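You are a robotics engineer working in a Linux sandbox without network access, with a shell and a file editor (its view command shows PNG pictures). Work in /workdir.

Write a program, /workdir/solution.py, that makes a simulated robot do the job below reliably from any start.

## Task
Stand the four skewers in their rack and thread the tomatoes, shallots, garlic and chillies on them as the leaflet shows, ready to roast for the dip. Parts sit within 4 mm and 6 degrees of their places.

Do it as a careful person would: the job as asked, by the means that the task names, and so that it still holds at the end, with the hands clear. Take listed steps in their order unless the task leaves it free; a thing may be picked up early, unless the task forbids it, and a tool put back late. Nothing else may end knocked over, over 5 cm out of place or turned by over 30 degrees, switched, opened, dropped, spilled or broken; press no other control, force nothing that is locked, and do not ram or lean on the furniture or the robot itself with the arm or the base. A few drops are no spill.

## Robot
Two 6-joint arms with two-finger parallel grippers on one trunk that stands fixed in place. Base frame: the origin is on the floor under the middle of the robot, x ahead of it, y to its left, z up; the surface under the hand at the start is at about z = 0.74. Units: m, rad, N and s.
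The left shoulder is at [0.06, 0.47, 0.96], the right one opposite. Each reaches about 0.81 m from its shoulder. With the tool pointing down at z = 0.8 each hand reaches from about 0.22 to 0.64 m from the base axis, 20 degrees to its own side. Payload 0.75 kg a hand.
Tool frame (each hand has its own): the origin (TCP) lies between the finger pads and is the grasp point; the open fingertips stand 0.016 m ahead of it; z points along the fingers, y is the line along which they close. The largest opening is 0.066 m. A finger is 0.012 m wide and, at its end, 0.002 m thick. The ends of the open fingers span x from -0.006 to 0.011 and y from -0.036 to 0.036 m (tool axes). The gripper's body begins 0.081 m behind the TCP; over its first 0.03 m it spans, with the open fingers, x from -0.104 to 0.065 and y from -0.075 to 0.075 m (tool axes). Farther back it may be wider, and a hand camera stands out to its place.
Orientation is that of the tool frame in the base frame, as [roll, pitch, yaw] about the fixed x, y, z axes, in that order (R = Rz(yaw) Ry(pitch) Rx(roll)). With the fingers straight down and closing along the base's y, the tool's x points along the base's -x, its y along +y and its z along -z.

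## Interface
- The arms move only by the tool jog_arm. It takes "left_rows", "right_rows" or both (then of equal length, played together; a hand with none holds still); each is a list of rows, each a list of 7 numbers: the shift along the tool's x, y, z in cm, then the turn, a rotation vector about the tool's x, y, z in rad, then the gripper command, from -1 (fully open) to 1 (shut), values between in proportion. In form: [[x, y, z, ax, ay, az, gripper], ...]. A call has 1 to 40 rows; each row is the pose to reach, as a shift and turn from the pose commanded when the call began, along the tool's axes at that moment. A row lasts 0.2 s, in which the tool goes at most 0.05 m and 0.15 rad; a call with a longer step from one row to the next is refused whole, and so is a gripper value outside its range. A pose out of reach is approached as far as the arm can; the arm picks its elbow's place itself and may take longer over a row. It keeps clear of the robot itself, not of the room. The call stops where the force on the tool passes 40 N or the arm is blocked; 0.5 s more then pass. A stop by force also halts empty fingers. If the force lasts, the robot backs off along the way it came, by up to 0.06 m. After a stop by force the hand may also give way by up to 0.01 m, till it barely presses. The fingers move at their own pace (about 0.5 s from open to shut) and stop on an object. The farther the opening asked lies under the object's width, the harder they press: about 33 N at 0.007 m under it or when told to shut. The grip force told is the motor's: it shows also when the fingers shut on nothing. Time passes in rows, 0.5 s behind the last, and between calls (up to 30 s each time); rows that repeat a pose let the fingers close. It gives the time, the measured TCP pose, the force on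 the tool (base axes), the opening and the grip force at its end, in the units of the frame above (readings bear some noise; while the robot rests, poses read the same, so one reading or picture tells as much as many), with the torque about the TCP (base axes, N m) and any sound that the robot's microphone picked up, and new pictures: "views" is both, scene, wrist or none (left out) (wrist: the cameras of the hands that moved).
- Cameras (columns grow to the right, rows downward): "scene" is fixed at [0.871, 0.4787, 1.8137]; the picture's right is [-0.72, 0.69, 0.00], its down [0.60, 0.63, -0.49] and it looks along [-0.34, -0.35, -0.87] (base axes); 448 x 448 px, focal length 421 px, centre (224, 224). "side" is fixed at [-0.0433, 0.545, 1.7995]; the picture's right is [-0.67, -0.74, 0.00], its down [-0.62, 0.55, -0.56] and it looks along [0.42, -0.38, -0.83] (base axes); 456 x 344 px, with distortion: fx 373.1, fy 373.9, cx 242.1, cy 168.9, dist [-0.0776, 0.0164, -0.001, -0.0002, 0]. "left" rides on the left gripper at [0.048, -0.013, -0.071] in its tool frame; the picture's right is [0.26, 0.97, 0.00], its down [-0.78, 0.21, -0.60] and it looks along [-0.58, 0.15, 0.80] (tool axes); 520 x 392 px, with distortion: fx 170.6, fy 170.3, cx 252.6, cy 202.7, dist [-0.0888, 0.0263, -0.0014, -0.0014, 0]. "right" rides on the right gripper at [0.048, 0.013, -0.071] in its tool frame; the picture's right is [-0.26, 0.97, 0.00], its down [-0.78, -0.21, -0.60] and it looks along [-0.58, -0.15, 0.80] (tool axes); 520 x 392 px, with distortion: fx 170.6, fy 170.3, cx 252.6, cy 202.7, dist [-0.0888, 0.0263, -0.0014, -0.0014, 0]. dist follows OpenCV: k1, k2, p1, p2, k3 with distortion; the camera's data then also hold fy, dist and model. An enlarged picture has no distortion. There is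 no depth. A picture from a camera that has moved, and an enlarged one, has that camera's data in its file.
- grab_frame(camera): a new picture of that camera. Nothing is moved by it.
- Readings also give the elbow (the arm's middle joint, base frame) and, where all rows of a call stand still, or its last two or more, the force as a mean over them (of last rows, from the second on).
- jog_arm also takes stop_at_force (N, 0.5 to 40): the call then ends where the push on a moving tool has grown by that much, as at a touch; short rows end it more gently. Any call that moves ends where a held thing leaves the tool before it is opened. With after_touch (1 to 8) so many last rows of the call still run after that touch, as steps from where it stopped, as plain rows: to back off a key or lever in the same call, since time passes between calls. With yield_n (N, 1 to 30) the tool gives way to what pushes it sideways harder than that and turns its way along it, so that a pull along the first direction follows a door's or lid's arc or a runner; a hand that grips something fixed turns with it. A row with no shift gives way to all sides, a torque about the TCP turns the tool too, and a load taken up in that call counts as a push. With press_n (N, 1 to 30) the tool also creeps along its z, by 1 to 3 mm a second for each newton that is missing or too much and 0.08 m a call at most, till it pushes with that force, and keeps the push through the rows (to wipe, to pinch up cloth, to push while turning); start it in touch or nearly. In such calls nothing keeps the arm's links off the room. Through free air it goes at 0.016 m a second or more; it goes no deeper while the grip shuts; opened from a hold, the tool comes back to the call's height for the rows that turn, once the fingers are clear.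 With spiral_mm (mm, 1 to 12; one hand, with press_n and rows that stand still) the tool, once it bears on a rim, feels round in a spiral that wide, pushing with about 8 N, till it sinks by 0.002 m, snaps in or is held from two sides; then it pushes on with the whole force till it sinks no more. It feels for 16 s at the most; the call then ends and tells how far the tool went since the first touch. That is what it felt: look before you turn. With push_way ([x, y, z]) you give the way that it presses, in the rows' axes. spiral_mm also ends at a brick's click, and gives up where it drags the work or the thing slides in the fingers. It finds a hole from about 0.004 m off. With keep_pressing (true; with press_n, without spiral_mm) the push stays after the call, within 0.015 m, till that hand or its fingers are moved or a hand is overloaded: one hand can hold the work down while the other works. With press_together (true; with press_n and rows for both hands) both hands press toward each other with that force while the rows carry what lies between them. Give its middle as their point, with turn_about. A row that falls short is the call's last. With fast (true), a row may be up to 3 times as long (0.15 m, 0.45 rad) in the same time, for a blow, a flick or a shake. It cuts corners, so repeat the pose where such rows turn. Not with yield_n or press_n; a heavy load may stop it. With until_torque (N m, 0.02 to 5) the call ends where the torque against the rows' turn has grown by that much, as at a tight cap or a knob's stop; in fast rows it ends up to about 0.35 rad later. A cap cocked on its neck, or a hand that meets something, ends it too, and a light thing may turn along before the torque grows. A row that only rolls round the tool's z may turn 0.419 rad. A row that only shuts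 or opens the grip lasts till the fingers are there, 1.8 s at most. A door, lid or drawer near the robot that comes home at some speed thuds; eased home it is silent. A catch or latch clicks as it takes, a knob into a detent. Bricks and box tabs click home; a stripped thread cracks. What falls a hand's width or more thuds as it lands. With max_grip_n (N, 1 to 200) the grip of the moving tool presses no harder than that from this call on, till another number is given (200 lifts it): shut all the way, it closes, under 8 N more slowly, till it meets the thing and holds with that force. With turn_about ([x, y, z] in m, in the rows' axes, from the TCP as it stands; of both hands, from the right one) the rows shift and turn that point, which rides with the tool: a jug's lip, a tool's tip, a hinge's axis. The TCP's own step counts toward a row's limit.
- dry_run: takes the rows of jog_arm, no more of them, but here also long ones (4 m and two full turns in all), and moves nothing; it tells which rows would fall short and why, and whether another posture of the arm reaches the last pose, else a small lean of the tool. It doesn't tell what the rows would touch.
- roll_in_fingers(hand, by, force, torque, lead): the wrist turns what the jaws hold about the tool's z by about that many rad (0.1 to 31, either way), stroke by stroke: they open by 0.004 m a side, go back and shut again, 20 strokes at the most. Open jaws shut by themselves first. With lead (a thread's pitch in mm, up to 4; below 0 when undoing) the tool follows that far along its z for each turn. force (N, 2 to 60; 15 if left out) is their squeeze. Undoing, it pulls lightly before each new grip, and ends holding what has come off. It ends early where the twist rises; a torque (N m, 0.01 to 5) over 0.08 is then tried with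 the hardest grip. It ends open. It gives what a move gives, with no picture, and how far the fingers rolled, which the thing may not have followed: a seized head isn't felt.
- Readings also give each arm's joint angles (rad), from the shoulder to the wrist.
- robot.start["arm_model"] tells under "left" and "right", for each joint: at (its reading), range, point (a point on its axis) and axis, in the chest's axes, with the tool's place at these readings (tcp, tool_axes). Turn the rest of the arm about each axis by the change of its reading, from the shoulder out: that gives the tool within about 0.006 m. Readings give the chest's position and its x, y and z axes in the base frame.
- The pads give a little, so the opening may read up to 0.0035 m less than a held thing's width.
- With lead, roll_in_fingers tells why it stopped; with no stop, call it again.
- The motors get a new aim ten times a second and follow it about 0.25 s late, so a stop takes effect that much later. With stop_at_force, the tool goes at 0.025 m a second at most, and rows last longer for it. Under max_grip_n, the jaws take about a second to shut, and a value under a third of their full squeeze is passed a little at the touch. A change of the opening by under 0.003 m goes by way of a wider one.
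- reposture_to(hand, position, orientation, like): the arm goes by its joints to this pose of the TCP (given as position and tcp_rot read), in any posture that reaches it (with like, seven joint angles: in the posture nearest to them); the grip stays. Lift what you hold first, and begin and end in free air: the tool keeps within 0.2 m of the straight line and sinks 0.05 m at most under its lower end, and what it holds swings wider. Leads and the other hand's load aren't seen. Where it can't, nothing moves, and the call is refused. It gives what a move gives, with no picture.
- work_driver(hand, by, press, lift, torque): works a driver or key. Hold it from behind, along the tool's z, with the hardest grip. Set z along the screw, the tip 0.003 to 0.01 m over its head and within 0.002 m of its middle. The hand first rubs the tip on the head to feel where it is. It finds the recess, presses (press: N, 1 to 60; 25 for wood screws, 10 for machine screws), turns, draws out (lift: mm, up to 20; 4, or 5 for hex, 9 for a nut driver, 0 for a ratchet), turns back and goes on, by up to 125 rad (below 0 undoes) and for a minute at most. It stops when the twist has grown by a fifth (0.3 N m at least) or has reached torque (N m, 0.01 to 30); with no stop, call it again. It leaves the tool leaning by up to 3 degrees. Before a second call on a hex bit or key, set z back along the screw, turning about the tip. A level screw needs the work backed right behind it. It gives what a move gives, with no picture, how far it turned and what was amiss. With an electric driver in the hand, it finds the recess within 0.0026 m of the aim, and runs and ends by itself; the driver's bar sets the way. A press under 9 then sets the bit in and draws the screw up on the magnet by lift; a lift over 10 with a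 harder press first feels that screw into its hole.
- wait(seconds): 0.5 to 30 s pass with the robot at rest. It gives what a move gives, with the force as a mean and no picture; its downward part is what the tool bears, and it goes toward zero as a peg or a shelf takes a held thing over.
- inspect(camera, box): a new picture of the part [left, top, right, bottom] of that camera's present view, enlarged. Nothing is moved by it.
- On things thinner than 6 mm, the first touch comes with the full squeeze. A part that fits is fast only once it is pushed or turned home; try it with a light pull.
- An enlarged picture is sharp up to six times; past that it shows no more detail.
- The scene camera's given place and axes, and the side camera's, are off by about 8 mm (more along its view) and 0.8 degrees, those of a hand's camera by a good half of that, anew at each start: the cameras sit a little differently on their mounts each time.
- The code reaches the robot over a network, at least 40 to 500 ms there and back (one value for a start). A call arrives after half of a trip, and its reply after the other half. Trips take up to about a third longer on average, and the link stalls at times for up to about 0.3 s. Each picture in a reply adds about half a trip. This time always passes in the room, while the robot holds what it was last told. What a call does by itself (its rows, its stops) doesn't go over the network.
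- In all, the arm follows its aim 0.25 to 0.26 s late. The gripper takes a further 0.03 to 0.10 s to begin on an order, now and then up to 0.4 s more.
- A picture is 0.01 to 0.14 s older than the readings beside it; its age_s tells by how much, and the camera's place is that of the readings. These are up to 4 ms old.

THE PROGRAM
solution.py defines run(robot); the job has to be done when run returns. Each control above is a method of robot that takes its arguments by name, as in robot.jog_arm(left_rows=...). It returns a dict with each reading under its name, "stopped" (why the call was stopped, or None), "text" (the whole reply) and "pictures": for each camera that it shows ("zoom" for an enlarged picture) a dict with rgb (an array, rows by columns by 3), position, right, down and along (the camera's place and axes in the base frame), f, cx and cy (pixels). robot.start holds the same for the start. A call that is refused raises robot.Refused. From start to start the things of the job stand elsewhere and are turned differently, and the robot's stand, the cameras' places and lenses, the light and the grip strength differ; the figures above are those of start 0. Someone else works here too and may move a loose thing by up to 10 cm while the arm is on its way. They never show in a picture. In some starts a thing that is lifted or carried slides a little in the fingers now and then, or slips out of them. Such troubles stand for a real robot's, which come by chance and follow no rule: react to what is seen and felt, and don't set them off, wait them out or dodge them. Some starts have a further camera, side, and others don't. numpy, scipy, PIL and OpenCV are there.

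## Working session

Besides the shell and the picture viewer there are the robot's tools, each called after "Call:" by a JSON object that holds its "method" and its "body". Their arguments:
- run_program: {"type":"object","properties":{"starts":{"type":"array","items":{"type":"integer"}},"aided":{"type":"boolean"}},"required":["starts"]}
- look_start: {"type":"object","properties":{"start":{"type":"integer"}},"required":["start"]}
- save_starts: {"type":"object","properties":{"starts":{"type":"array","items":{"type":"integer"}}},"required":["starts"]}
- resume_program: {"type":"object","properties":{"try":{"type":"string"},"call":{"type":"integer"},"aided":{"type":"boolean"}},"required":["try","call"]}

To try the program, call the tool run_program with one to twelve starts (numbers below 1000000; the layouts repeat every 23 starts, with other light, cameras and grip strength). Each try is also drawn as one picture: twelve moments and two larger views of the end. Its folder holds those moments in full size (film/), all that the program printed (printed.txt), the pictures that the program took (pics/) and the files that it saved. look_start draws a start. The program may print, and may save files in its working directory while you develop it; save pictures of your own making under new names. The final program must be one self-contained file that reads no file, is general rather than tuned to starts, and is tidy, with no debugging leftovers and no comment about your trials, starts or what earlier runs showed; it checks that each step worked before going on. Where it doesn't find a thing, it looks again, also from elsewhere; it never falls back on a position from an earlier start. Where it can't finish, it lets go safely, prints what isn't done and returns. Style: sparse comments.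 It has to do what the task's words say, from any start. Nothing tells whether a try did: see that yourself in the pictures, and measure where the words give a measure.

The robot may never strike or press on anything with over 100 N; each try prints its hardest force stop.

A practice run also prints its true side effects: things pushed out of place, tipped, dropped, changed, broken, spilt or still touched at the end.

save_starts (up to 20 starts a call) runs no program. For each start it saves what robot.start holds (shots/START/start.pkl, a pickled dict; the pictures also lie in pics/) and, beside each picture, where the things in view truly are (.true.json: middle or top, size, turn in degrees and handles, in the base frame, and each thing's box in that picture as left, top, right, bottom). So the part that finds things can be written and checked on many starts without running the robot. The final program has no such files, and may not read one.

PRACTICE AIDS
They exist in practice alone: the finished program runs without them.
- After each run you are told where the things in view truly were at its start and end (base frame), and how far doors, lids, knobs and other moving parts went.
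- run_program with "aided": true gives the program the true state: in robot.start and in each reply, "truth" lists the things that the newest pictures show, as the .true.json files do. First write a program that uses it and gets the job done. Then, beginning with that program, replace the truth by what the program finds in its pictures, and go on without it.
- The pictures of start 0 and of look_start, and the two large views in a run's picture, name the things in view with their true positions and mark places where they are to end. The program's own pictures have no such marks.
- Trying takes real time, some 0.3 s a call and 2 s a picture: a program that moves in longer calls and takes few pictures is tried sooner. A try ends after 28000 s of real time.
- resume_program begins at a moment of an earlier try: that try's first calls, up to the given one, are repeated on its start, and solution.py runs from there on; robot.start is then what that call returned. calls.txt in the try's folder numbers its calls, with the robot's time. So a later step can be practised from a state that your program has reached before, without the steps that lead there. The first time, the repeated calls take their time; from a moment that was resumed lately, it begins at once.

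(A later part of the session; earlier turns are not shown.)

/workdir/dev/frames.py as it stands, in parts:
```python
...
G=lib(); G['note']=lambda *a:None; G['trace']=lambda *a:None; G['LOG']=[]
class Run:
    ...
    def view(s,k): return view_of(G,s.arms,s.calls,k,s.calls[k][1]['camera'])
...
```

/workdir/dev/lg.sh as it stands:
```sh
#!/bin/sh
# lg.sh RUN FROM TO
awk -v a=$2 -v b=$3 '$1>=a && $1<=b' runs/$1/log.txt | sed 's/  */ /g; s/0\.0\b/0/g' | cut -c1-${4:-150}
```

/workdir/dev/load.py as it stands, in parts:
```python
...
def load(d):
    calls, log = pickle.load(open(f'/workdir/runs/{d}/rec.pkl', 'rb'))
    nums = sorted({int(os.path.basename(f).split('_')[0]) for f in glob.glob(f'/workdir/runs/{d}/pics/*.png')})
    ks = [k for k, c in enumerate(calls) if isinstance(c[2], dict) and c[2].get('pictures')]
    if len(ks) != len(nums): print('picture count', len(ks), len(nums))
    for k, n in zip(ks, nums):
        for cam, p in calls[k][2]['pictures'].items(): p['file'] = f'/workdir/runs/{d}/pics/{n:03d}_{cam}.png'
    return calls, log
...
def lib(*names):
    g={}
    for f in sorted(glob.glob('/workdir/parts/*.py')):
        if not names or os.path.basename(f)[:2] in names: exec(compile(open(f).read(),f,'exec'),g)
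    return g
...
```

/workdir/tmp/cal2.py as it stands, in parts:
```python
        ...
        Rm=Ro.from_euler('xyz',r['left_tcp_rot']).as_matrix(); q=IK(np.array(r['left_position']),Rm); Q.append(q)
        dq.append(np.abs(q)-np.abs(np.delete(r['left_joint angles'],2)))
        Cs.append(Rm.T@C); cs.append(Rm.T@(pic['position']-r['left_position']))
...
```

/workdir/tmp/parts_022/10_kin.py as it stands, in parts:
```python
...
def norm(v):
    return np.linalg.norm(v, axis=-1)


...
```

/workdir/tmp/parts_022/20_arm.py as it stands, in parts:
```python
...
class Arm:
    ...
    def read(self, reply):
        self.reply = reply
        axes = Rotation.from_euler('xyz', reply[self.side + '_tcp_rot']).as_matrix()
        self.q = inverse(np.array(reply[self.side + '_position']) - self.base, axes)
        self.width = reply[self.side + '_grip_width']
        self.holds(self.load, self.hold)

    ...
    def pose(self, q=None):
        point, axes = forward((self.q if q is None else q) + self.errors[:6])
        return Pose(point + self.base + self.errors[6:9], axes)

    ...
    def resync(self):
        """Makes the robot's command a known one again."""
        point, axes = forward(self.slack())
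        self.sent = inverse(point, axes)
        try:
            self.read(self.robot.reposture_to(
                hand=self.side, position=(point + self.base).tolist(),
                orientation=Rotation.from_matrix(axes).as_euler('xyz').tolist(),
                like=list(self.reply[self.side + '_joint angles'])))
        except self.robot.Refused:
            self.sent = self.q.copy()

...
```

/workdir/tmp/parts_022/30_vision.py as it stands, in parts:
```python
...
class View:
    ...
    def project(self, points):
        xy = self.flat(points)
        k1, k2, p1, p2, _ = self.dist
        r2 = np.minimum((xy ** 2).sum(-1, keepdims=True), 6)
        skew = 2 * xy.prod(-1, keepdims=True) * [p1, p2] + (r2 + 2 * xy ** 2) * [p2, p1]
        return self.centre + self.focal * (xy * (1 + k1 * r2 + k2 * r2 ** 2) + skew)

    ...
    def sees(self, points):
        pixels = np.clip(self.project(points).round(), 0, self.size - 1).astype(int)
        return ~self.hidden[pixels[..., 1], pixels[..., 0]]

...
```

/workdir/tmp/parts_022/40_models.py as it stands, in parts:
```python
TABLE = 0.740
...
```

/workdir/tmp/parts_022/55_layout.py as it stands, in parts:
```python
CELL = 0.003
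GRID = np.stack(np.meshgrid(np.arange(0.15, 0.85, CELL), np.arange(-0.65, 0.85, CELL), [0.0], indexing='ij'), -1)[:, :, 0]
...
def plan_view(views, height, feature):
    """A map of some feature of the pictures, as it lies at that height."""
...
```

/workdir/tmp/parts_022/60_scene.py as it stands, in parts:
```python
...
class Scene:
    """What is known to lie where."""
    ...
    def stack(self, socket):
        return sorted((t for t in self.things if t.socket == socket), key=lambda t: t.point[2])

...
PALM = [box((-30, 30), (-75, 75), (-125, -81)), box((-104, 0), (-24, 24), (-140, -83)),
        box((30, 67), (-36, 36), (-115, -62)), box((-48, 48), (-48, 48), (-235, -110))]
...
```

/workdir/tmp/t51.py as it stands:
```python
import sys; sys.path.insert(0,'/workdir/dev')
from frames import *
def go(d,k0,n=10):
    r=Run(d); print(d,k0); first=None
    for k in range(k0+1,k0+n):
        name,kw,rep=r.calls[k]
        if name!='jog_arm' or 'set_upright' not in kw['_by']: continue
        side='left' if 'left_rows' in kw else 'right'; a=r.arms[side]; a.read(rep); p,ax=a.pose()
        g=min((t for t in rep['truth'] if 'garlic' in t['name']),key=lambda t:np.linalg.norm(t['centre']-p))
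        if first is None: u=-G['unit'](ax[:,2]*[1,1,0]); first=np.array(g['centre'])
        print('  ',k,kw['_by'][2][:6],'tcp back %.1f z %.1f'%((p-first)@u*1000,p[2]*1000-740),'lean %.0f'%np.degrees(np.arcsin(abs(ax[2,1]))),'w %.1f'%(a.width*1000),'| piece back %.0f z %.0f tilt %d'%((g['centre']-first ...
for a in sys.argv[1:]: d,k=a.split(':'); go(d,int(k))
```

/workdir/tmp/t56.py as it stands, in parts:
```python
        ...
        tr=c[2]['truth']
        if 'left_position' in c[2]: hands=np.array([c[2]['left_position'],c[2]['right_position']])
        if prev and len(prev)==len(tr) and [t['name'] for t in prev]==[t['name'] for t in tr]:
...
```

Call:
{"method": "run_program", "body": {"starts": [29,31,33,35,36,25], "aided": true}}

```text
start 29: the program ran to its end; ended at 755 s after 383 calls; force stops 0; side effects: none; picture: runs/023_start29/film.png
truly, at the start (base frame, m): skewer rack middle [0.542, 0.049, 0.756], turned -92.0 degrees; skewer middle [0.587, -0.195, 0.826], turned -91.0 degrees; skewer middle [0.586, -0.255, 0.826], turned -91.0 degrees; skewer middle [0.584, -0.315, 0.826], turned -91.0 degrees; skewer middle [0.583, -0.375, 0.826], turned -91.0 degrees; small tomato middle [0.544, 0.459, 0.761], turned 153.0 degrees; small tomato middle [0.603, 0.591, 0.756], turned 1.0 degrees; small tomato middle [0.627, 0.454, 0.761], turned -132.0 degrees; small tomato middle [0.687, 0.21, 0.756], turned -34.0 degrees; shallot middle [0.551, 0.371, 0.758], turned -88.0 degrees; shallot middle [0.655, 0.115, 0.753], turned 27.0 degrees; shallot middle [0.386, 0.1, 0.753], turned 69.0 degrees; shallot middle [0.531, 0.302, 0.758], turned 96.0 degrees; garlic clove middle [0.345, -0.021, 0.748], turned -114.0 degrees;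 garlic clove middle [0.447, 0.084, 0.748], turned -158.0 degrees; garlic clove middle [0.333, 0.125, 0.748], turned -132.0 degrees
truly, at the end (base frame, m): skewer rack middle [0.463, 0.022, 0.756], turned -121.0 degrees; skewer middle [0.587, -0.197, 0.826], turned -91.0 degrees; skewer middle [0.585, -0.257, 0.826], turned -86.0 degrees; skewer middle [0.584, -0.317, 0.826], turned -91.0 degrees; skewer middle [0.583, -0.377, 0.826], turned -91.0 degrees; small tomato middle [0.547, 0.462, 0.761], turned 153.0 degrees; small tomato middle [0.603, 0.591, 0.756], turned 1.0 degrees; small tomato middle [0.63, 0.456, 0.761], turned -132.0 degrees; small tomato middle [0.687, 0.21, 0.756], turned -34.0 degrees; shallot middle [0.554, 0.374, 0.758], turned -88.0 degrees; shallot middle [0.655, 0.115, 0.753], turned 27.0 degrees; shallot middle [0.386, 0.1, 0.753], turned 69.0 degrees; shallot middle [0.534, 0.305, 0.758], turned 95.0 degrees; garlic clove middle [0.345, -0.021, 0.748], turned -114.0 degrees; garlic clove middle [0.435, 0.086, 0.748], turned -141.0 degrees; garlic clove middle [0.333, 0.125, 0.748], turned -132.0 degrees
| c T sideNO sideNO | g sideNO T sideOK upOK

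start 31: the program ran to its end; ended at 894 s after 456 calls; force stops 0; side effects: sk garlic0 on the floor; sk skewer0 is still touched; picture: runs/023_start31/film.png
truly, at the start (base frame, m): skewer rack middle [0.477, 0.15, 0.756], turned -90.0 degrees; skewer middle [0.527, -0.08, 0.826], turned -90.0 degrees; skewer middle [0.527, -0.14, 0.826], turned -90.0 degrees; skewer middle [0.527, -0.2, 0.826], turned -90.0 degrees; skewer middle [0.527, -0.26, 0.826], turned -90.0 degrees; small tomato middle [0.368, 0.642, 0.756], turned -39.0 degrees; small tomato middle [0.597, 0.309, 0.756], turned 149.0 degrees; small tomato middle [0.357, 0.485, 0.761], turned 161.0 degrees; small tomato middle [0.597, 0.462, 0.761], turned -18.0 degrees; shallot middle [0.578, 0.691, 0.753], turned -174.0 degrees; shallot middle [0.419, 0.47, 0.758], turned -102.0 degrees; shallot middle [0.509, 0.662, 0.753], turned -159.0 degrees; shallot middle [0.31, 0.212, 0.753], turned 104.0 degrees; garlic clove middle [0.388, 0.31, 0.748], turned 171.0 degrees; garlic clove middle [0.292, 0.038, 0.748], turned 42.0 degrees; garlic clove middle [0.592, 0.083, 0.748], turned 76.0 degrees
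truly, at the end (base frame, m): skewer rack middle [0.394, 0.127, 0.756], turned -61.0 degrees; skewer middle [0.103, -0.038, 0.155], turned 39.0 degrees; skewer middle [0.53, -0.139, 0.826], turned -91.0 degrees; skewer middle [0.53, -0.199, 0.826], turned -90.0 degrees; skewer middle [0.529, -0.259, 0.826], turned -91.0 degrees; small tomato middle [0.368, 0.642, 0.756], turned -39.0 degrees; small tomato middle [0.597, 0.309, 0.756], turned 149.0 degrees; small tomato middle [0.357, 0.485, 0.761], turned 161.0 degrees; small tomato middle [0.597, 0.462, 0.761], turned -18.0 degrees; shallot middle [0.578, 0.691, 0.753], turned -174.0 degrees; shallot middle [0.419, 0.47, 0.758], turned -102.0 degrees; shallot middle [0.509, 0.662, 0.753], turned -159.0 degrees; shallot middle [0.324, 0.003, 0.753], turned 90.0 degrees; garlic clove middle [0.313, 0.263, 0.008], turned 151.0 degrees; garlic clove middle [0.291, 0.035, 0.748], turned 41.0 degrees; garlic clove middle [0.592, 0.083, 0.748], turned 76.0 degrees
| c sideNO sideNO sideNO sideNO | g sideNO sideNO sideNO sideNO

start 33: the program ran to its end; ended at 711 s after 446 calls; force stops 0; side effects: sk skewer0 is still touched; picture: runs/023_start33/film.png
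truly, at the start (base frame, m): skewer rack middle [0.612, 0.042, 0.756], turned -177.0 degrees; skewer middle [0.631, -0.218, 0.826], turned -95.0 degrees; skewer middle [0.626, -0.278, 0.826], turned -95.0 degrees; skewer middle [0.62, -0.338, 0.826], turned -95.0 degrees; skewer middle [0.615, -0.398, 0.826], turned -95.0 degrees; small tomato middle [0.514, 0.297, 0.761], turned -59.0 degrees; small tomato middle [0.408, 0.421, 0.761], turned -67.0 degrees; small tomato middle [0.676, 0.154, 0.756], turned -139.0 degrees; small tomato middle [0.57, 0.162, 0.756], turned -66.0 degrees; shallot middle [0.416, 0.023, 0.753], turned 123.0 degrees; shallot middle [0.433, 0.142, 0.753], turned -4.0 degrees; shallot middle [0.507, 0.167, 0.753], turned -169.0 degrees; shallot middle [0.527, 0.433, 0.758], turned 79.0 degrees; garlic clove middle [0.61, 0.319, 0.753], turned 52.0 degrees; garlic clove middle [0.735, 0.282, 0.748], turned -118.0 degrees; garlic clove middle [0.587, 0.498, 0.748], turned -108.0 degrees
truly, at the end (base frame, m): skewer rack middle [0.471, 0.007, 0.756], turned -134.0 degrees; skewer middle [0.537, 0.078, 0.852], turned -76.0 degrees; skewer middle [0.626, -0.278, 0.826], turned -95.0 degrees; skewer middle [0.62, -0.338, 0.826], turned -95.0 degrees; skewer middle [0.615, -0.398, 0.826], turned -95.0 degrees; small tomato middle [0.514, 0.297, 0.761], turned -59.0 degrees; small tomato middle [0.408, 0.421, 0.761], turned -67.0 degrees; small tomato middle [0.676, 0.154, 0.756], turned -139.0 degrees; small tomato middle [0.57, 0.162, 0.756], turned -66.0 degrees; shallot middle [0.446, 0.26, 0.758], turned 10.0 degrees; shallot middle [0.433, 0.142, 0.753], turned -4.0 degrees; shallot middle [0.507, 0.167, 0.753], turned -169.0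 degrees; shallot middle [0.527, 0.433, 0.758], turned 79.0 degrees; garlic clove middle [0.61, 0.319, 0.753], turned 52.0 degrees; garlic clove middle [0.735, 0.282, 0.748], turned -118.0 degrees; garlic clove middle [0.587, 0.498, 0.748], turned -108.0 degrees
| c sideOK upOK | g sideNO sideNO sideNO sideNO

start 35: the program ran to its end; ended at 590 s after 317 calls; force stops 0; side effects: none; picture: runs/023_start35/film.png
truly, at the start (base frame, m): skewer rack middle [0.533, 0.051, 0.756], turned -91.0 degrees; skewer middle [0.575, -0.212, 0.826], turned -84.0 degrees; skewer middle [0.581, -0.271, 0.826], turned -84.0 degrees; skewer middle [0.587, -0.331, 0.826], turned -84.0 degrees; skewer middle [0.593, -0.391, 0.826], turned -84.0 degrees; small tomato middle [0.423, 0.442, 0.761], turned -115.0 degrees; small tomato middle [0.66, 0.143, 0.756], turned 82.0 degrees; small tomato middle [0.445, 0.265, 0.761], turned 21.0 degrees; small tomato middle [0.449, 0.357, 0.761], turned -145.0 degrees; shallot middle [0.316, 0.514, 0.753], turned -63.0 degrees; shallot middle [0.376, 0.054, 0.753], turned -162.0 degrees; shallot middle [0.698, 0.532, 0.753], turned 73.0 degrees; shallot middle [0.517, 0.281, 0.758], turned -20.0 degrees; garlic clove middle [0.409, 0.178, 0.748], turned -39.0 degrees; garlic clove middle [0.685, 0.199, 0.748], turned 15.0 degrees; garlic clove middle [0.349, 0.147, 0.748], turned 136.0 degrees
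truly, at the end (base frame, m): skewer rack middle [0.434, 0.0, 0.756], turned -111.0 degrees; skewer middle [0.551, -0.078, 0.755], turned 0.0 degrees; skewer middle [0.582, -0.272, 0.826], turned -84.0 degrees; skewer middle [0.587, -0.331, 0.826], turned -84.0 degrees; skewer middle [0.593, -0.391, 0.826], turned -84.0 degrees; small tomato middle [0.423, 0.442, 0.761], turned -115.0 degrees; small tomato middle [0.66, 0.143, 0.756], turned 82.0 degrees; small tomato middle [0.445, 0.265, 0.761], turned 21.0 degrees; small tomato middle [0.449, 0.357, 0.761], turned -145.0 degrees; shallot middle [0.316, 0.514, 0.753], turned -63.0 degrees; shallot middle [0.376, 0.054, 0.753], turned -162.0 degrees; shallot middle [0.698, 0.532, 0.753], turned 73.0 degrees; shallot middle [0.517, 0.281, 0.758], turned -20.0 degrees; garlic clove middle [0.409, 0.178, 0.748], turned -39.0 degrees; garlic clove middle [0.685, 0.199, 0.748], turned 15.0 degrees; garlic clove middle [0.348, -0.025, 0.748], turned 137.0 degrees
| c sideOK upOK | g sideNO sideNO sideNO sideNO

start 36: the program ran to its end; ended at 696 s after 357 calls; force stops 0; side effects: none; picture: runs/023_start36/film.png
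truly, at the start (base frame, m): skewer rack middle [0.527, 0.0, 0.756], turned -90.0 degrees; skewer middle [0.561, -0.243, 0.826], turned -92.0 degrees; skewer middle [0.559, -0.303, 0.826], turned -92.0 degrees; skewer middle [0.558, -0.363, 0.826], turned -92.0 degrees; skewer middle [0.556, -0.423, 0.826], turned -92.0 degrees; small tomato middle [0.428, 0.157, 0.756], turned 170.0 degrees; small tomato middle [0.614, 0.519, 0.756], turned 77.0 degrees; small tomato middle [0.404, -0.021, 0.756], turned 70.0 degrees; small tomato middle [0.74, 0.305, 0.756], turned -43.0 degrees; shallot middle [0.65, 0.043, 0.753], turned 141.0 degrees; shallot middle [0.32, 0.42, 0.753], turned -57.0 degrees; shallot middle [0.468, 0.523, 0.753], turned 147.0 degrees; shallot middle [0.455, 0.419, 0.758], turned -104.0 degrees; garlic clove middle [0.39, 0.045, 0.748], turned 30.0 degrees; garlic clove middle [0.621, 0.204, 0.753], turned -173.0 degrees; garlic clove middle [0.626, -0.047, 0.748], turned -108.0 degrees
truly, at the end (base frame, m): skewer rack middle [0.428, 0.022, 0.756], turned -129.0 degrees; skewer middle [0.587, -0.131, 0.755], turned -94.0 degrees; skewer middle [0.56, -0.303, 0.826], turned -92.0 degrees; skewer middle [0.558, -0.363, 0.826], turned -92.0 degrees; skewer middle [0.556, -0.423, 0.826], turned -92.0 degrees; small tomato middle [0.428, 0.157, 0.756], turned 170.0 degrees; small tomato middle [0.614, 0.519, 0.756], turned 77.0 degrees; small tomato middle [0.332, 0.044, 0.756], turned 90.0 degrees; small tomato middle [0.74, 0.305, 0.756], turned -43.0 degrees; shallot middle [0.65, 0.043, 0.753], turned 141.0 degrees; shallot middle [0.32, 0.42, 0.753], turned -57.0 degrees; shallot middle [0.468, 0.523, 0.753], turned 147.0 degrees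; shallot middle [0.455, 0.419, 0.758], turned -104.0 degrees; garlic clove middle [0.381, 0.05, 0.748], turned 33.0 degrees; garlic clove middle [0.621, 0.204, 0.753], turned -173.0 degrees; garlic clove middle [0.626, -0.047, 0.748], turned -108.0 degrees
| c sideNO sideOK upOK | g sideNO sideNO sideNO sideNO

start 25: the program ran to its end; ended at 597 s after 318 calls; force stops 0; side effects: none; picture: runs/023_start25/film.png
truly, at the start (base frame, m): skewer rack middle [0.416, 0.027, 0.756], turned 166.0 degrees; skewer middle [0.533, -0.217, 0.826], turned -83.0 degrees; skewer middle [0.54, -0.276, 0.826], turned -83.0 degrees; skewer middle [0.548, -0.336, 0.826], turned -83.0 degrees; skewer middle [0.556, -0.395, 0.826], turned -83.0 degrees; small tomato middle [0.323, 0.49, 0.756], turned 49.0 degrees; small tomato middle [0.472, 0.532, 0.756], turned -79.0 degrees; small tomato middle [0.65, 0.159, 0.756], turned -69.0 degrees; small tomato middle [0.332, 0.375, 0.761], turned 148.0 degrees; shallot middle [0.395, 0.206, 0.758], turned -8.0 degrees; shallot middle [0.432, 0.256, 0.758], turned 81.0 degrees; shallot middle [0.661, 0.487, 0.753], turned 152.0 degrees; shallot middle [0.482, 0.302, 0.758], turned -144.0 degrees; garlic clove middle [0.266, 0.318, 0.748], turned -17.0 degrees; garlic clove middle [0.268, 0.4, 0.748], turned -72.0 degrees; garlic clove middle [0.489, 0.379, 0.753], turned 132.0 degrees
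truly, at the end (base frame, m): skewer rack middle [0.412, 0.079, 0.756], turned -176.0 degrees; skewer middle [0.411, -0.057, 0.821], turned -38.0 degrees; skewer middle [0.541, -0.276, 0.826], turned -83.0 degrees; skewer middle [0.549, -0.336, 0.826], turned -83.0 degrees; skewer middle [0.557, -0.395, 0.826], turned -83.0 degrees; small tomato middle [0.323, 0.49, 0.756], turned 49.0 degrees; small tomato middle [0.472, 0.532, 0.756], turned -79.0 degrees; small tomato middle [0.65, 0.159, 0.756], turned -69.0 degrees; small tomato middle [0.332, 0.375, 0.761], turned 148.0 degrees; shallot middle [0.395, 0.206, 0.758], turned -8.0 degrees; shallot middle [0.432, 0.256, 0.758], turned 81.0 degrees; shallot middle [0.661, 0.487, 0.753], turned 152.0 degrees; shallot middle [0.482, 0.302, 0.758], turned -144.0 degrees; garlic clove middle [0.266, 0.318, 0.748], turned -17.0 degrees; garlic clove middle [0.254, 0.395, 0.748], turned -74.0 degrees; garlic clove middle [0.489, 0.379, 0.753], turned 132.0 degrees
| c sideNO sideNO sideNO sideNO | g T T T T T T
```

```bash
cd /workdir && for s in 29 31 25; do echo == $s; grep -E "DROP|TROUBLE|stock|found" runs/023_start$s/log.txt | sed 's/  */ /g' | cut -c1-110 | head -14; done; python3 - <<'EOF'
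import sys; sys.path.insert(0,'/workdir/dev')
from load import *
calls,log=load('023_start31'); prev=None
for k,c in enumerate(calls):
    if isinstance(c[2],dict) and c[2].get('truth'):
        g=[t for t in c[2]['truth'] if 'garlic' in t['name']]
        if any(t['centre'][2]<0.7 for t in g): print('garlic falls',k,c[1].get('_by')); break
EOF
python3 tmp/t51.py 023_start35:$(grep righting runs/023_start35/log.txt | sed -n 3p | cut -d' ' -f1) | cut -c1-120
```

```text
== 29
70 stock [4, 4, 4, 4, 4] [0.6 0.6 0.6 1.0 1.0 1.0 1.0 2.8 3.2 3.3 3.4 3.9 3.9 3.9 3.9 3.9 3.9 3.9 4.0 4.0 4.0 
76 TROUBLE a chilli is not where it was
80 found chilli [0.315 -0.418 0.75]
193 TROUBLE a garlic is not where it was
197 found garlic [0.404 0.283 0.751]
311 DROP skewer [0.585 -0.256 0.841]
313 TROUBLE the right hand lost its load
322 TROUBLE a place is out of reach of the left hand
383 stock [4, 4, 4, 4, 4] [0.6 1.0 1.0 1.0 1.0 1.0 1.2 2.8 2.8 3.2 3.4 3.8 3.9 3.9 3.9 3.9 3.9 3.9 4.0 4.0 4.0
== 31
70 stock [4, 4, 4, 4, 4] [0.6 0.6 0.6 0.6 0.7 0.7 0.7 1.0 1.0 1.0 1.0 2.8 3.1 3.1 3.6 3.6 3.7 3.7 3.8 3.8 3.9 
332 TROUBLE a chilli is not where it was
336 found chilli [0.38 0.0609 0.75]
393 DROP skewer [0.244 0.0567 0.911]
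395 TROUBLE the left hand lost its load
456 stock [3, 4, 4, 4, 4] [0.1 0.6 0.6 0.6 0.6 0.8 1.0 1.0 1.0 1.0 2.7 3.0 3.3 3.6 3.7 3.8 3.8 3.8 3.9 3.9 3.9
== 25
70 stock [4, 4, 4, 4, 4] [0.7 0.9 1.0 1.0 1.0 2.6 3.2 3.2 3.6 3.6 3.7 3.9 3.9 3.9 3.9 4.0 4.0 4.0 4.0 4.0 4.0]
182 TROUBLE stopped in row 8 (left hand): the arm was blocked (arm near the robot's body); the commanded pose 
186 TROUBLE a row fell short
190 TROUBLE a row fell short
194 TROUBLE a row fell short
198 TROUBLE a row fell short
202 TROUBLE a row fell short
232 DROP skewer [0.413 -0.0504 0.85]
234 TROUBLE the right hand lost its load
257 TROUBLE a place is out of reach of the left hand
318 stock [3, 4, 4, 4, 4] [0.1 0.9 0.9 1.0 1.0 1.1 2.9 3.0 3.3 3.5 3.6 3.7 3.8 3.8 3.9 3.9 3.9 3.9 3.9 3.9 4.0
garlic falls 395 ['send', 'follow', '_dropping', 'travel', 'look_from_above', 'check_rack', 'stand_skewer']
023_start35 128
   129 _dropp tcp back 1.7 z 60.7 lean 45 w 19.0 | piece back 0 z 55 tilt 44 F [-12.  12.   3.]
   130 _dropp tcp back 0.7 z 21.1 lean 45 w 19.0 | piece back -2 z 16 tilt 45 F [-12.  12.   6.]
   131 _dropp tcp back 1.0 z 17.3 lean 45 w 19.0 | piece back -1 z 12 tilt 44 F [-13.  13.   5.]
   132 set_up tcp back 1.1 z 17.3 lean 45 w 19.0 | piece back -1 z 12 tilt 44 F [-0. -0.  4.]
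   133 set_up tcp back 1.3 z 17.3 lean 45 w 19.0 | piece back -1 z 12 tilt 45 F [ 8. -8.  3.]
   134 set_up tcp back 1.4 z 17.3 lean 45 w 19.0 | piece back -1 z 12 tilt 45 F [ 4. -6.  4.]
   135 set_up tcp back 1.8 z 17.3 lean 45 w 19.0 | piece back -1 z 12 tilt 45 F [-11.   6.   5.]
   136 set_up tcp back 13.2 z 18.4 lean 45 w 21.7 | piece back -7 z 8 tilt 0 F [-6.  2.  5.]
   137 _dropp tcp back 19.7 z 21.7 lean 45 w 30.8 | piece back -7 z 8 tilt 0 F [-15.  13.   5.]
```

```bash
cd /workdir && dev/lg.sh 023_start25 165 204 150 | head -24; python3 - <<'EOF'
import sys; sys.path.insert(0,'/workdir/dev')
from load import *
import numpy as np
calls,log=load('023_start25')
for k in range(178,192):
    c=calls[k]; r=c[2]
    if isinstance(r,dict) and c[0] in('jog_arm','reposture_to'): print(k,c[0],c[1]['_by'][1:5],r['left_position'],np.round(r['left_joint angles'],2),r['left_elbow'], r['text'][:230].replace('\n',' ') if k in (181,185) else '')
    elif isinstance(r,str): print(k,r[:200])
EOF
grep -n "JOINT_M\|JOINT_SPARE" parts/10_kin.py
```

```text
165 ~spot chilli 0.91/89 (1.0 1.0) x0.996 [-3.5 10.2 -4.1] [-73.7 -47.0 4.1]
165 RESULT chilli [0 -0 1.0] want [0 1.0 0] got [0 -0 1.0] NO
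168 ~spot garlic 0.99/80 (1.0 1.0) x0.996 [0.3 0.1 0.9] [0.1 0.2 4.2] | vs true [-4 4 0] yaw 2 tilt 0/0
168 garlic [0.264 0.404 0.748] None left 10 1 0.467 298.4
172 ~spot garlic 0.98/80 (1.0 0.9) x1.000 [-0.3 -0.5 -0.1] [0 0 -0.2] | vs true [-4 4 0] yaw 2 tilt 0/0
175 slipped in [-0.0213 -0.618 -0.508] [-0.942 -0.335 -0]
178 shut 0.58 19.2 21.9 [0.407 -0.947 0.581]
180 garlic [0.25 0.399 0.748] None left 20 indirect 1.4 320
182 TROUBLE stopped in row 8 (left hand): the arm was blocked (arm near the robot's body); the commanded pose is now the measured one
184 garlic [0.25 0.399 0.748] None left 20 indirect 1.4 325.7
186 TROUBLE a row fell short
188 garlic [0.25 0.399 0.748] None left 20 indirect 1.4 330.5
190 TROUBLE a row fell short
192 garlic [0.25 0.399 0.748] None left 19.8 indirect 1.5 335.2
194 TROUBLE a row fell short
196 garlic [0.25 0.399 0.748] None left 19.8 indirect 1.5 340
198 TROUBLE a row fell short
200 garlic [0.25 0.399 0.748] None left 19.8 indirect 1.5 344.8
202 TROUBLE a row fell short
204 drag cost 6.2
204 rack [0.419 0.0343 0.739] -193.2 [0.421 0.0688 0.739] -162.5 0
178 jog_arm ['set_opening', 'take', 'fetch', '_exp'] [0.2564, 0.3901, 0.7593] [ 0.51  0.23  0.    2.56 -0.29  0.47  2.54] [0.1709, 0.4079, 1.2379] 
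179 jog_arm ['set_opening', 'release', 'take', 'fetch'] [0.2565, 0.3902, 0.7593] [ 0.51  0.23  0.    2.56 -0.29  0.47  2.54] [0.1709, 0.4079, 1.2379] 
180 jog_arm ['follow', '_dropping', 'move', 'rise'] [0.257, 0.3918, 0.8039] [ 0.5   0.05  0.    2.54 -0.22  0.67  2.46] [0.1251, 0.434, 1.2569] 
181 jog_arm ['follow', '_dropping', 'travel', 'look_from_above'] [0.2281, 0.4, 0.8165] [ 0.45 -0.14  0.    2.69 -0.08  0.61  2.56] [0.0759, 0.462, 1.2649] clock: 322.3 left_position: [0.2281, 0.4, 0.8165] left_tcp_rot: [-3.113, 0.042, -1.099] left_contact_force: [-5.7, 2.8, 0.0] left_moment: [-0.17, -0.23, 0.05] left_grip_width: 0.066 left_finger_force: 0.1 left_joint angles: [0.447
182 reposture_to ['send', 'follow', '_dropping', 'travel'] [0.2289, 0.3992, 0.8162] [ 0.45 -0.13  0.    2.69 -0.08  0.61  2.55] [0.0779, 0.4621, 1.265] 
183 jog_arm ['set_opening', 'back_off', 'mishap', '_exp'] [0.2289, 0.3991, 0.8161] [ 0.45 -0.13  0.    2.69 -0.08  0.61  2.55] [0.0779, 0.4621, 1.265] 
184 jog_arm ['follow', '_dropping', 'move', 'rise'] [0.2288, 0.3995, 0.8215] [ 0.45 -0.16  0.    2.68 -0.08  0.63  2.56] [0.0711, 0.465, 1.266] 
185 jog_arm ['follow', '_dropping', 'travel', 'look_from_above'] [0.225, 0.4005, 0.8199] [ 0.44 -0.17  0.    2.7  -0.06  0.61  2.58] [0.067, 0.4669, 1.266] clock: 327.1 left_position: [0.225, 0.4005, 0.8199] left_tcp_rot: [-3.114, 0.019, -1.053] left_contact_force: [7.3, -4.0, -2.3] left_moment: [0.15, 0.26, -0.08] left_grip_width: 0.066 left_finger_force: 0.1 left_joint angles: [0.4
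186 reposture_to ['send', 'follow', '_dropping', 'travel'] [0.2253, 0.4006, 0.8198] [ 0.44 -0.17  0.    2.71 -0.06  0.61  2.57] [0.067, 0.4669, 1.266] 
187 jog_arm ['set_opening', 'back_off', 'mishap', '_exp'] [0.2255, 0.4006, 0.8198] [ 0.43 -0.17  0.    2.7  -0.06  0.61  2.57] [0.067, 0.4669, 1.266] 
188 jog_arm ['follow', '_dropping', 'move', 'rise'] [0.2243, 0.4005, 0.8253] [ 0.43 -0.2   0.    2.7  -0.05  0.64  2.56] [0.0588, 0.4702, 1.266] 
189 jog_arm ['follow', '_dropping', 'travel', 'look_from_above'] [0.2235, 0.4009, 0.825] [ 0.43 -0.2   0.    2.7  -0.04  0.64  2.56] [0.0589, 0.4709, 1.2662] 
190 reposture_to ['send', 'follow', '_dropping', 'travel'] [0.2234, 0.4009, 0.8249] [ 0.43 -0.2   0.    2.7  -0.04  0.64  2.56] [0.0589, 0.4709, 1.2662] 
191 jog_arm ['set_opening', 'back_off', 'mishap', '_exp'] [0.2235, 0.4008, 0.825] [ 0.43 -0.2   0.    2.7  -0.04  0.64  2.56] [0.0589, 0.4709, 1.2662] 
84:JOINT_MIN = np.array([-3.0, -1.80, 0.24, -2.96, 0.03, -2.96])
85:JOINT_MAX = np.array([3.0, 1.218, 3.09, 2.96, 2.19, 2.96])
86:JOINT_SPARE = np.array([0.1, 0.04, 0.45, 0.25, 0.2, 0.25])
```

```bash
cd /workdir && cat > tmp/t57.py <<'EOF'
import sys; sys.path.insert(0,'/workdir/dev')
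from frames import *
import glob
globals().update({k:G[k] for k in ('Scene','plan_view','GRID','TABLE','PALM','norm','CELL')})
for d in sys.argv[1:]:
    r=Run(d); ks=[k for k,c in enumerate(r.calls) if c[0]=='grab_frame'][:29]; vs=[r.view(k) for k in ks]
    sc=Scene(vs); m=plan_view(vs,TABLE,lambda a,b,l:l)
    prof=np.median(m[:70,(GRID[0,:,1]>0.1)&(GRID[0,:,1]<0.45)],1); edge=GRID[np.argmax(prof[3:]-prof[:-3])+1,0,0]+CELL/2
    xs=sorted((p[0][0],n[0]) for n,p in r.cal[2])
    lo=9
    for c in r.calls:
        if c[0]=='jog_arm' and isinstance(c[2],dict) and not c[2]['stopped']:
            a=r.arms['left' if 'left_rows' in c[1] else 'right']; a.read(c[2]); p,ax=a.pose(); cs=p+np.concatenate(PALM)@ax.T; cs=cs[cs[:,2]<1.0]
            if len(cs): lo=min(lo,norm((cs-a.base)[:,:2]).min())
    print(d[4:],'edge %.3f front +%.0f'%(edge,1000*(sc.front-edge)),' '.join('%s+%.0f'%(n,1000*(x-edge)) for x,n in xs[:2]),'| nearest corner %.3f'%lo)
EOF
python3 tmp/t57.py 022_start{17,18,19,23,24,26,27,28,30,37} > tmp/a.txt & python3 tmp/t57.py 022_start{38,39} 019_start{2,6,8,9,10,11,12,13} > tmp/b.txt; wait; cat tmp/a.txt tmp/b.txt
```

```text
start17 edge 0.242 front +16 t+116 g+150 | nearest corner 0.250
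start18 edge 0.248 front +30 g+39 s+46 | nearest corner 0.136
start19 edge 0.245 front +39 c+52 g+68 | nearest corner 0.184
start23 edge 0.248 front +31 s+60 g+69 | nearest corner 0.108
start24 edge 0.248 front +28 g+25 g+47 | nearest corner 0.102
start26 edge 0.257 front +15 c+38 c+83 | nearest corner 0.129
start27 edge 0.251 front +41 c+40 s+96 | nearest corner 0.211
start28 edge 0.299 front +33 g+22 c+60 | nearest corner 0.140
start30 edge 0.308 front +38 c+18 t+18 | nearest corner 0.218
start37 edge 0.254 front +36 g+78 t+90 | nearest corner 0.219
start38 edge 0.254 front +39 g+39 g+54 | nearest corner 0.186
start39 edge 0.248 front +30 g+40 g+51 | nearest corner 0.182
start2 edge 0.248 front +34 g+16 g+16 | nearest corner 0.097
start6 edge 0.296 front +39 c+12 g+35 | nearest corner 0.156
start8 edge 0.248 front +39 g+45 s+64 | nearest corner 0.153
start9 edge 0.245 front +36 c+54 c+65 | nearest corner 0.122
start10 edge 0.353 front +16 t+61 s+65 | nearest corner 0.199
start11 edge 0.242 front +-12 c+31 g+44 | nearest corner 0.157
start12 edge 0.293 front +34 s+17 g+51 | nearest corner 0.129
start13 edge 0.299 front +14 s+26 c+48 | nearest corner 0.215
```

```bash
cd /workdir && cat > tmp/t58.py <<'EOF'
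import sys; sys.path.insert(0,'/workdir/dev')
from load import *
import glob,numpy as np
from scipy.spatial.transform import Rotation as R
G=lib(); C=np.concatenate(G['PALM']); rows=[]
for d in sorted(glob.glob('runs/0[12][0-9]_*')):
    d=d[5:]
    if d[:3]<'015': continue
    try: calls,log=load(d)
    except Exception: continue
    for k,c in enumerate(calls):
        if c[0]=='jog_arm' and isinstance(c[2],dict):
            s='left' if 'left_rows' in c[1] else 'right'; r=c[2]; base=np.array([0.06,0.47 if s=='left' else -0.47])
            p=np.array(r[s+'_position']); cs=p+C@R.from_euler('xyz',r[s+'_tcp_rot']).as_matrix().T
            rad=np.linalg.norm(cs[:,:2]-base,axis=1)+9*(cs[:,2]>1.0); j=rad.argmin()
            bad='body' in (r['stopped'] or '') or 'out of reach' in r['text']
            if rad[j]<0.118 or bad: rows.append((d,k,bad,round(rad[j],3),round(cs[j,2],3),(C[j]*1000).astype(int).tolist(),round(r[s+'_joint angles'][3],2), (r['stopped'] or r['text'][r['text'].find('out of reach')-60:][:150])[:150] if bad else ''))
seen=set()
for r in rows:
    key=(r[0],r[2],round(r[3],2))
    if key not in seen: print(*r); seen.add(key)
EOF
python3 tmp/t58.py | cut -c1-230 | head -40
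```

```text
016_start1 534 False 0.109 0.962 [-104, -24, -140] 2.64 
017_start10 260 True 0.386 0.964 [-48, -48, -235] 1.64 262, -3.061]
left_elbow: [0.2029, 0.2961, 1.1672]
left hand out of reach, approached as far as the arm can: row 19 (row 19: joint 6 at its end (1 is a
017_start11 105 True 0.338 0.9 [30, -75, -125] 1.98 353, -0.773]
left_elbow: [0.1151, 0.3119, 1.2158]
left hand out of reach, approached as far as the arm can: row 21 (row 21: the arm would meet the rob
017_start11 107 True 0.304 0.991 [48, -48, -235] 2.0 305, -0.705]
left_elbow: [0.1193, 0.3018, 1.2078]
left hand out of reach, approached as far as the arm can: row 2 (row 2: the arm would meet the robot
017_start8 173 True 0.417 0.908 [-30, 75, -125] 1.45 .136, -1.148]
right_elbow: [0.074, -0.231, 1.15]
right hand out of reach, approached as far as the arm can: row 15 (row 15: the arm would meet the rob
017_start8 408 True 0.206 0.893 [-48, 48, -235] 2.35 .667, -1.84]
left_elbow: [0.1291, 0.2881, 1.1952]
left hand out of reach, approached as far as the arm can: row 6 (row 6: the arm would meet the robot
017_start9 121 True 0.443 0.891 [-104, 24, -83] 0.99 42, -2.601]
right_elbow: [0.1061, -0.191, 1.077]
right hand out of reach, approached as far as the arm can: row 22 (row 22: the arm would meet the rob
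017_start9 127 True 9.45 1.092 [-104, 24, -83] 0.34 , -3.058]
right_elbow: [0.0952, -0.1922, 1.0831]
right hand out of reach, approached as far as the arm can: row 3 (row 3: joint 6 at its end (1 is at 
017_start9 134 True 0.469 0.903 [67, -36, -62] 1.08 281, -0.209]
left_elbow: [0.2079, 0.2619, 1.1281]
left hand out of reach, approached as far as the arm can: row 26 (row 26: the arm would meet the oth
017_start9 137 True 0.45 0.92 [67, -36, -62] 1.16 283, -0.291]
left_elbow: [0.1979, 0.2721, 1.1479]
left hand out of reach, approached as far as the arm can: row 6 (row 6: the arm would meet the other
017_start9 141 True 0.279 0.96 [-48, 48, -235] 2.09 0.157, 3.039]
left_elbow: [0.1529, 0.314, 1.2059]
left hand out of reach, approached as far as the arm can: row 8 (row 8: joint 6 at its end (1 is at 
017_start9 143 True 0.338 0.983 [-104, 24, -140] 1.71  0.841, 3.063]
left_elbow: [0.1519, 0.327, 1.214]
left hand out of reach, approached as far as the arm can: row 9 (row 9: the arm would meet the other
017_start9 150 True 0.357 0.949 [-104, 24, -83] 1.69  0.862, 3.011]
left_elbow: [0.149, 0.335, 1.2199]
left hand out of reach, approached as far as the arm can: row 2 (row 2: the arm would meet the other
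019_start2 481 True 0.459 0.863 [-30, 75, -125] 1.23 1.147, 2.262]
left_elbow: [0.1131, 0.1901, 1.072]
left hand out of reach, approached as far as the arm can: row 3 (row 3: the arm would meet the robot
```

```bash
cd /workdir && python3 tmp/t58.py | tr '\n' '|' | sed 's/|left_elbow[^|]*//g; s/|right_elbow[^|]*//g; s/|left hand out of reach, approached as far as the arm can://g; s/|right hand out of reach, approached as far as the arm can://g' | tr '|' '\n' | grep -E "^0(19|2)" | cut -c1-190 | head -30; python3 - <<'EOF'
import sys; sys.path.insert(0,'/workdir/dev')
from load import *
for d,k in (('023_start25',185),('019_start2',481)):
    t=load(d)[0][k][2]['text']; print(t[t.find('out of reach'):][:330])
EOF
```

```text
019_start2 481 True 0.459 0.863 [-30, 75, -125] 1.23 1.147, 2.262] row 3 (row 3: the arm would meet the robot
019_start2 688 False 0.111 0.959 [-104, 24, -140] 2.66 
022_start23 425 False 0.108 0.984 [48, 48, -235] 2.72 
022_start24 635 False 0.101 0.962 [-104, -24, -140] 2.66 
022_start24 648 False 0.107 0.903 [-104, -24, -83] 2.69 
023_start25 169 False 0.098 0.958 [-104, 24, -140] 2.69 
023_start25 181 True 0.099 0.96 [-104, 24, -140] 2.69 stopped in row 8 (left hand): the arm was blocked (arm near the robot's body); the commanded pose is now the measured one
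023_start25 185 True 0.091 0.961 [-104, 24, -140] 2.71  0.607, 2.576] row 3 (row 3: the arm would meet the robot
023_start25 187 False 0.091 0.961 [-104, 24, -140] 2.71 
023_start25 197 True 0.085 0.973 [-104, 24, -140] 2.71  0.677, 2.58] row 3 (row 3: the arm would meet the robot
023_start25 199 False 0.085 0.973 [-104, 24, -140] 2.71 
out of reach, approached as far as the arm can: row 3 (row 3: the arm would meet the robot's body; short by 0.004 m and 0.052 rad)
right_position: [0.2416, -0.4761, 1.0782]
right_tcp_rot: [-3.105, -0.056, 3.107]
right_contact_force: [1.7, 0.0, 2.1]
right_moment: [0.0, 0.07, -0.04]
right_grip_width: 0.066
right_finger_force: 0.0

out of reach, approached as far as the arm can: row 3 (row 3: the arm would meet the robot's body; short by 0.007 m and 0.0 rad)
right_position: [0.2433, -0.4761, 1.0791]
right_tcp_rot: [-3.103, -0.047, 3.117]
right_contact_force: [-0.1, 0.4, -0.9]
right_moment: [-0.01, 0.01, 0.0]
right_grip_width: 0.066
right_finger_force: 0.1
```

```bash
cd /workdir && cat > tmp/t59.py <<'EOF'
import sys; sys.path.insert(0,'/workdir/dev')
from frames import *
ims=[]
for d,p in (('023_start35',[0.551,-0.078,0.755]),('023_start36',[0.587,-0.131,0.755]),('023_start25',[0.411,-0.057,0.79])):
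    r=Run(d); ks=[k for k,c in enumerate(r.calls) if c[0]=='grab_frame'][-29:]; vs=[r.view(k) for k in ks]; p=np.array(p)
    tr=[t for t in r.calls[ks[-1]][2]['truth'] if t['name']=='skewer'][:1]; print(tr)
    vs=sorted([v for v in vs if v.sees(p[None])[0]],key=lambda v:np.linalg.norm(v.point-p))[:3]
    row=[]
    for v in vs:
        u=np.clip(v.project(p[None])[0].astype(int),[75,60],[445,332]); row.append(cv2.resize(v.rgb[u[1]-60:u[1]+60,u[0]-75:u[0]+75,::-1],None,fx=2.2,fy=2.2,interpolation=cv2.INTER_CUBIC))
    m=np.stack([G['plan_view'](vs,0.752,f) for f in (G['is_brown'],lambda a,b,l:l/1.5,G['is_wood'])],-1); i,j=((p[:2]-G['GRID'][0,0,:2])/0.003).astype(int)
    row.append(cv2.resize((np.clip(m[i-44:i+44,j-44:j+44],0,1)*255).astype(np.uint8),(264,264)))
    ims.append(np.hstack(row))
cv2.imwrite('tmp/o.png',np.vstack(ims))
EOF
python3 tmp/t59.py | cut -c1-300; sed -n '/^def measure/,/^def fit(/p' parts/30_vision.py
```

```text
[{'name': 'skewer', 'centre': [0.551, -0.078, 0.755], 'size': [0.024, 0.024, 0.162], 'yaw': 0.0, 'tilt': 84, 'foot_top_z': [0.73, 0.781]}]
[{'name': 'skewer', 'centre': [0.587, -0.131, 0.755], 'size': [0.024, 0.024, 0.162], 'yaw': -94.0, 'tilt': 84, 'foot_top_z': [0.73, 0.781]}]
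[{'name': 'skewer', 'centre': [0.411, -0.057, 0.821], 'size': [0.024, 0.024, 0.162], 'yaw': -38.0, 'tilt': 0, 'foot_top_z': [0.74, 0.902]}]
def measure(views, parts, point, axes, pivot, sigma):
    """Edges near a model's outline: their offsets in metres and how these change with the pose."""
    found = []
    for view in views:
        for number, part in enumerate(parts):
            points, along = silhouette(view, point + part.points @ axes.T, part.count)
            keep = view.sees(points)
            if part.facing is not None:
                keep &= unit(view.point - points) @ axes @ part.facing > 0.15
            if part.behind is not None:
                cover = cv2.convexHull(view.flat(point + part.behind @ axes.T).astype(np.float32))
                keep &= [cv2.pointPolygonTest(cover, p, True) < -0.005 for p in view.flat(points).tolist()]
            if keep.sum() < 2:
                continue
            points, along = points[keep], along[keep]
            pixels = view.project(points)
            flow = np.stack([view.project(points + 1e-5 * e) - pixels for e in np.eye(3)], -1) / 1e-5
            tangent = np.einsum('kij,kj->ki', flow, along)
            normals = tangent[:, ::-1] * [1, -1] / (norm(tangent)[:, None] + 1e-9)
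            push = np.einsum('ki,kij->kj', normals, flow)
            pixel = 1 / (norm(push) + 1e-9)
            lever = points - point - axes @ pivot
            jacobian = np.c_[push, np.cross(lever, push), (lever * push).sum(-1)] * pixel[:, None]
            reach = int(np.clip((2.5 * norm(jacobian * sigma) / pixel).max() + 3, 4, 90))
            offsets, strengths = find_edges(view, pixels, normals, reach, part.colour,
                                            int(min(0.0025 / np.median(pixel), 14)))
            found.append((jacobian, offsets * pixel[:, None], strengths, np.maximum(0.7 * pixel, 0.0003),
                          np.full(len(points), number)))
    return [np.concatenate(column) for column in zip(*found)]


def fit(views, parts, point, axes, sigma, rounds=3, pivot=np.zeros(3), size=1.0):
```

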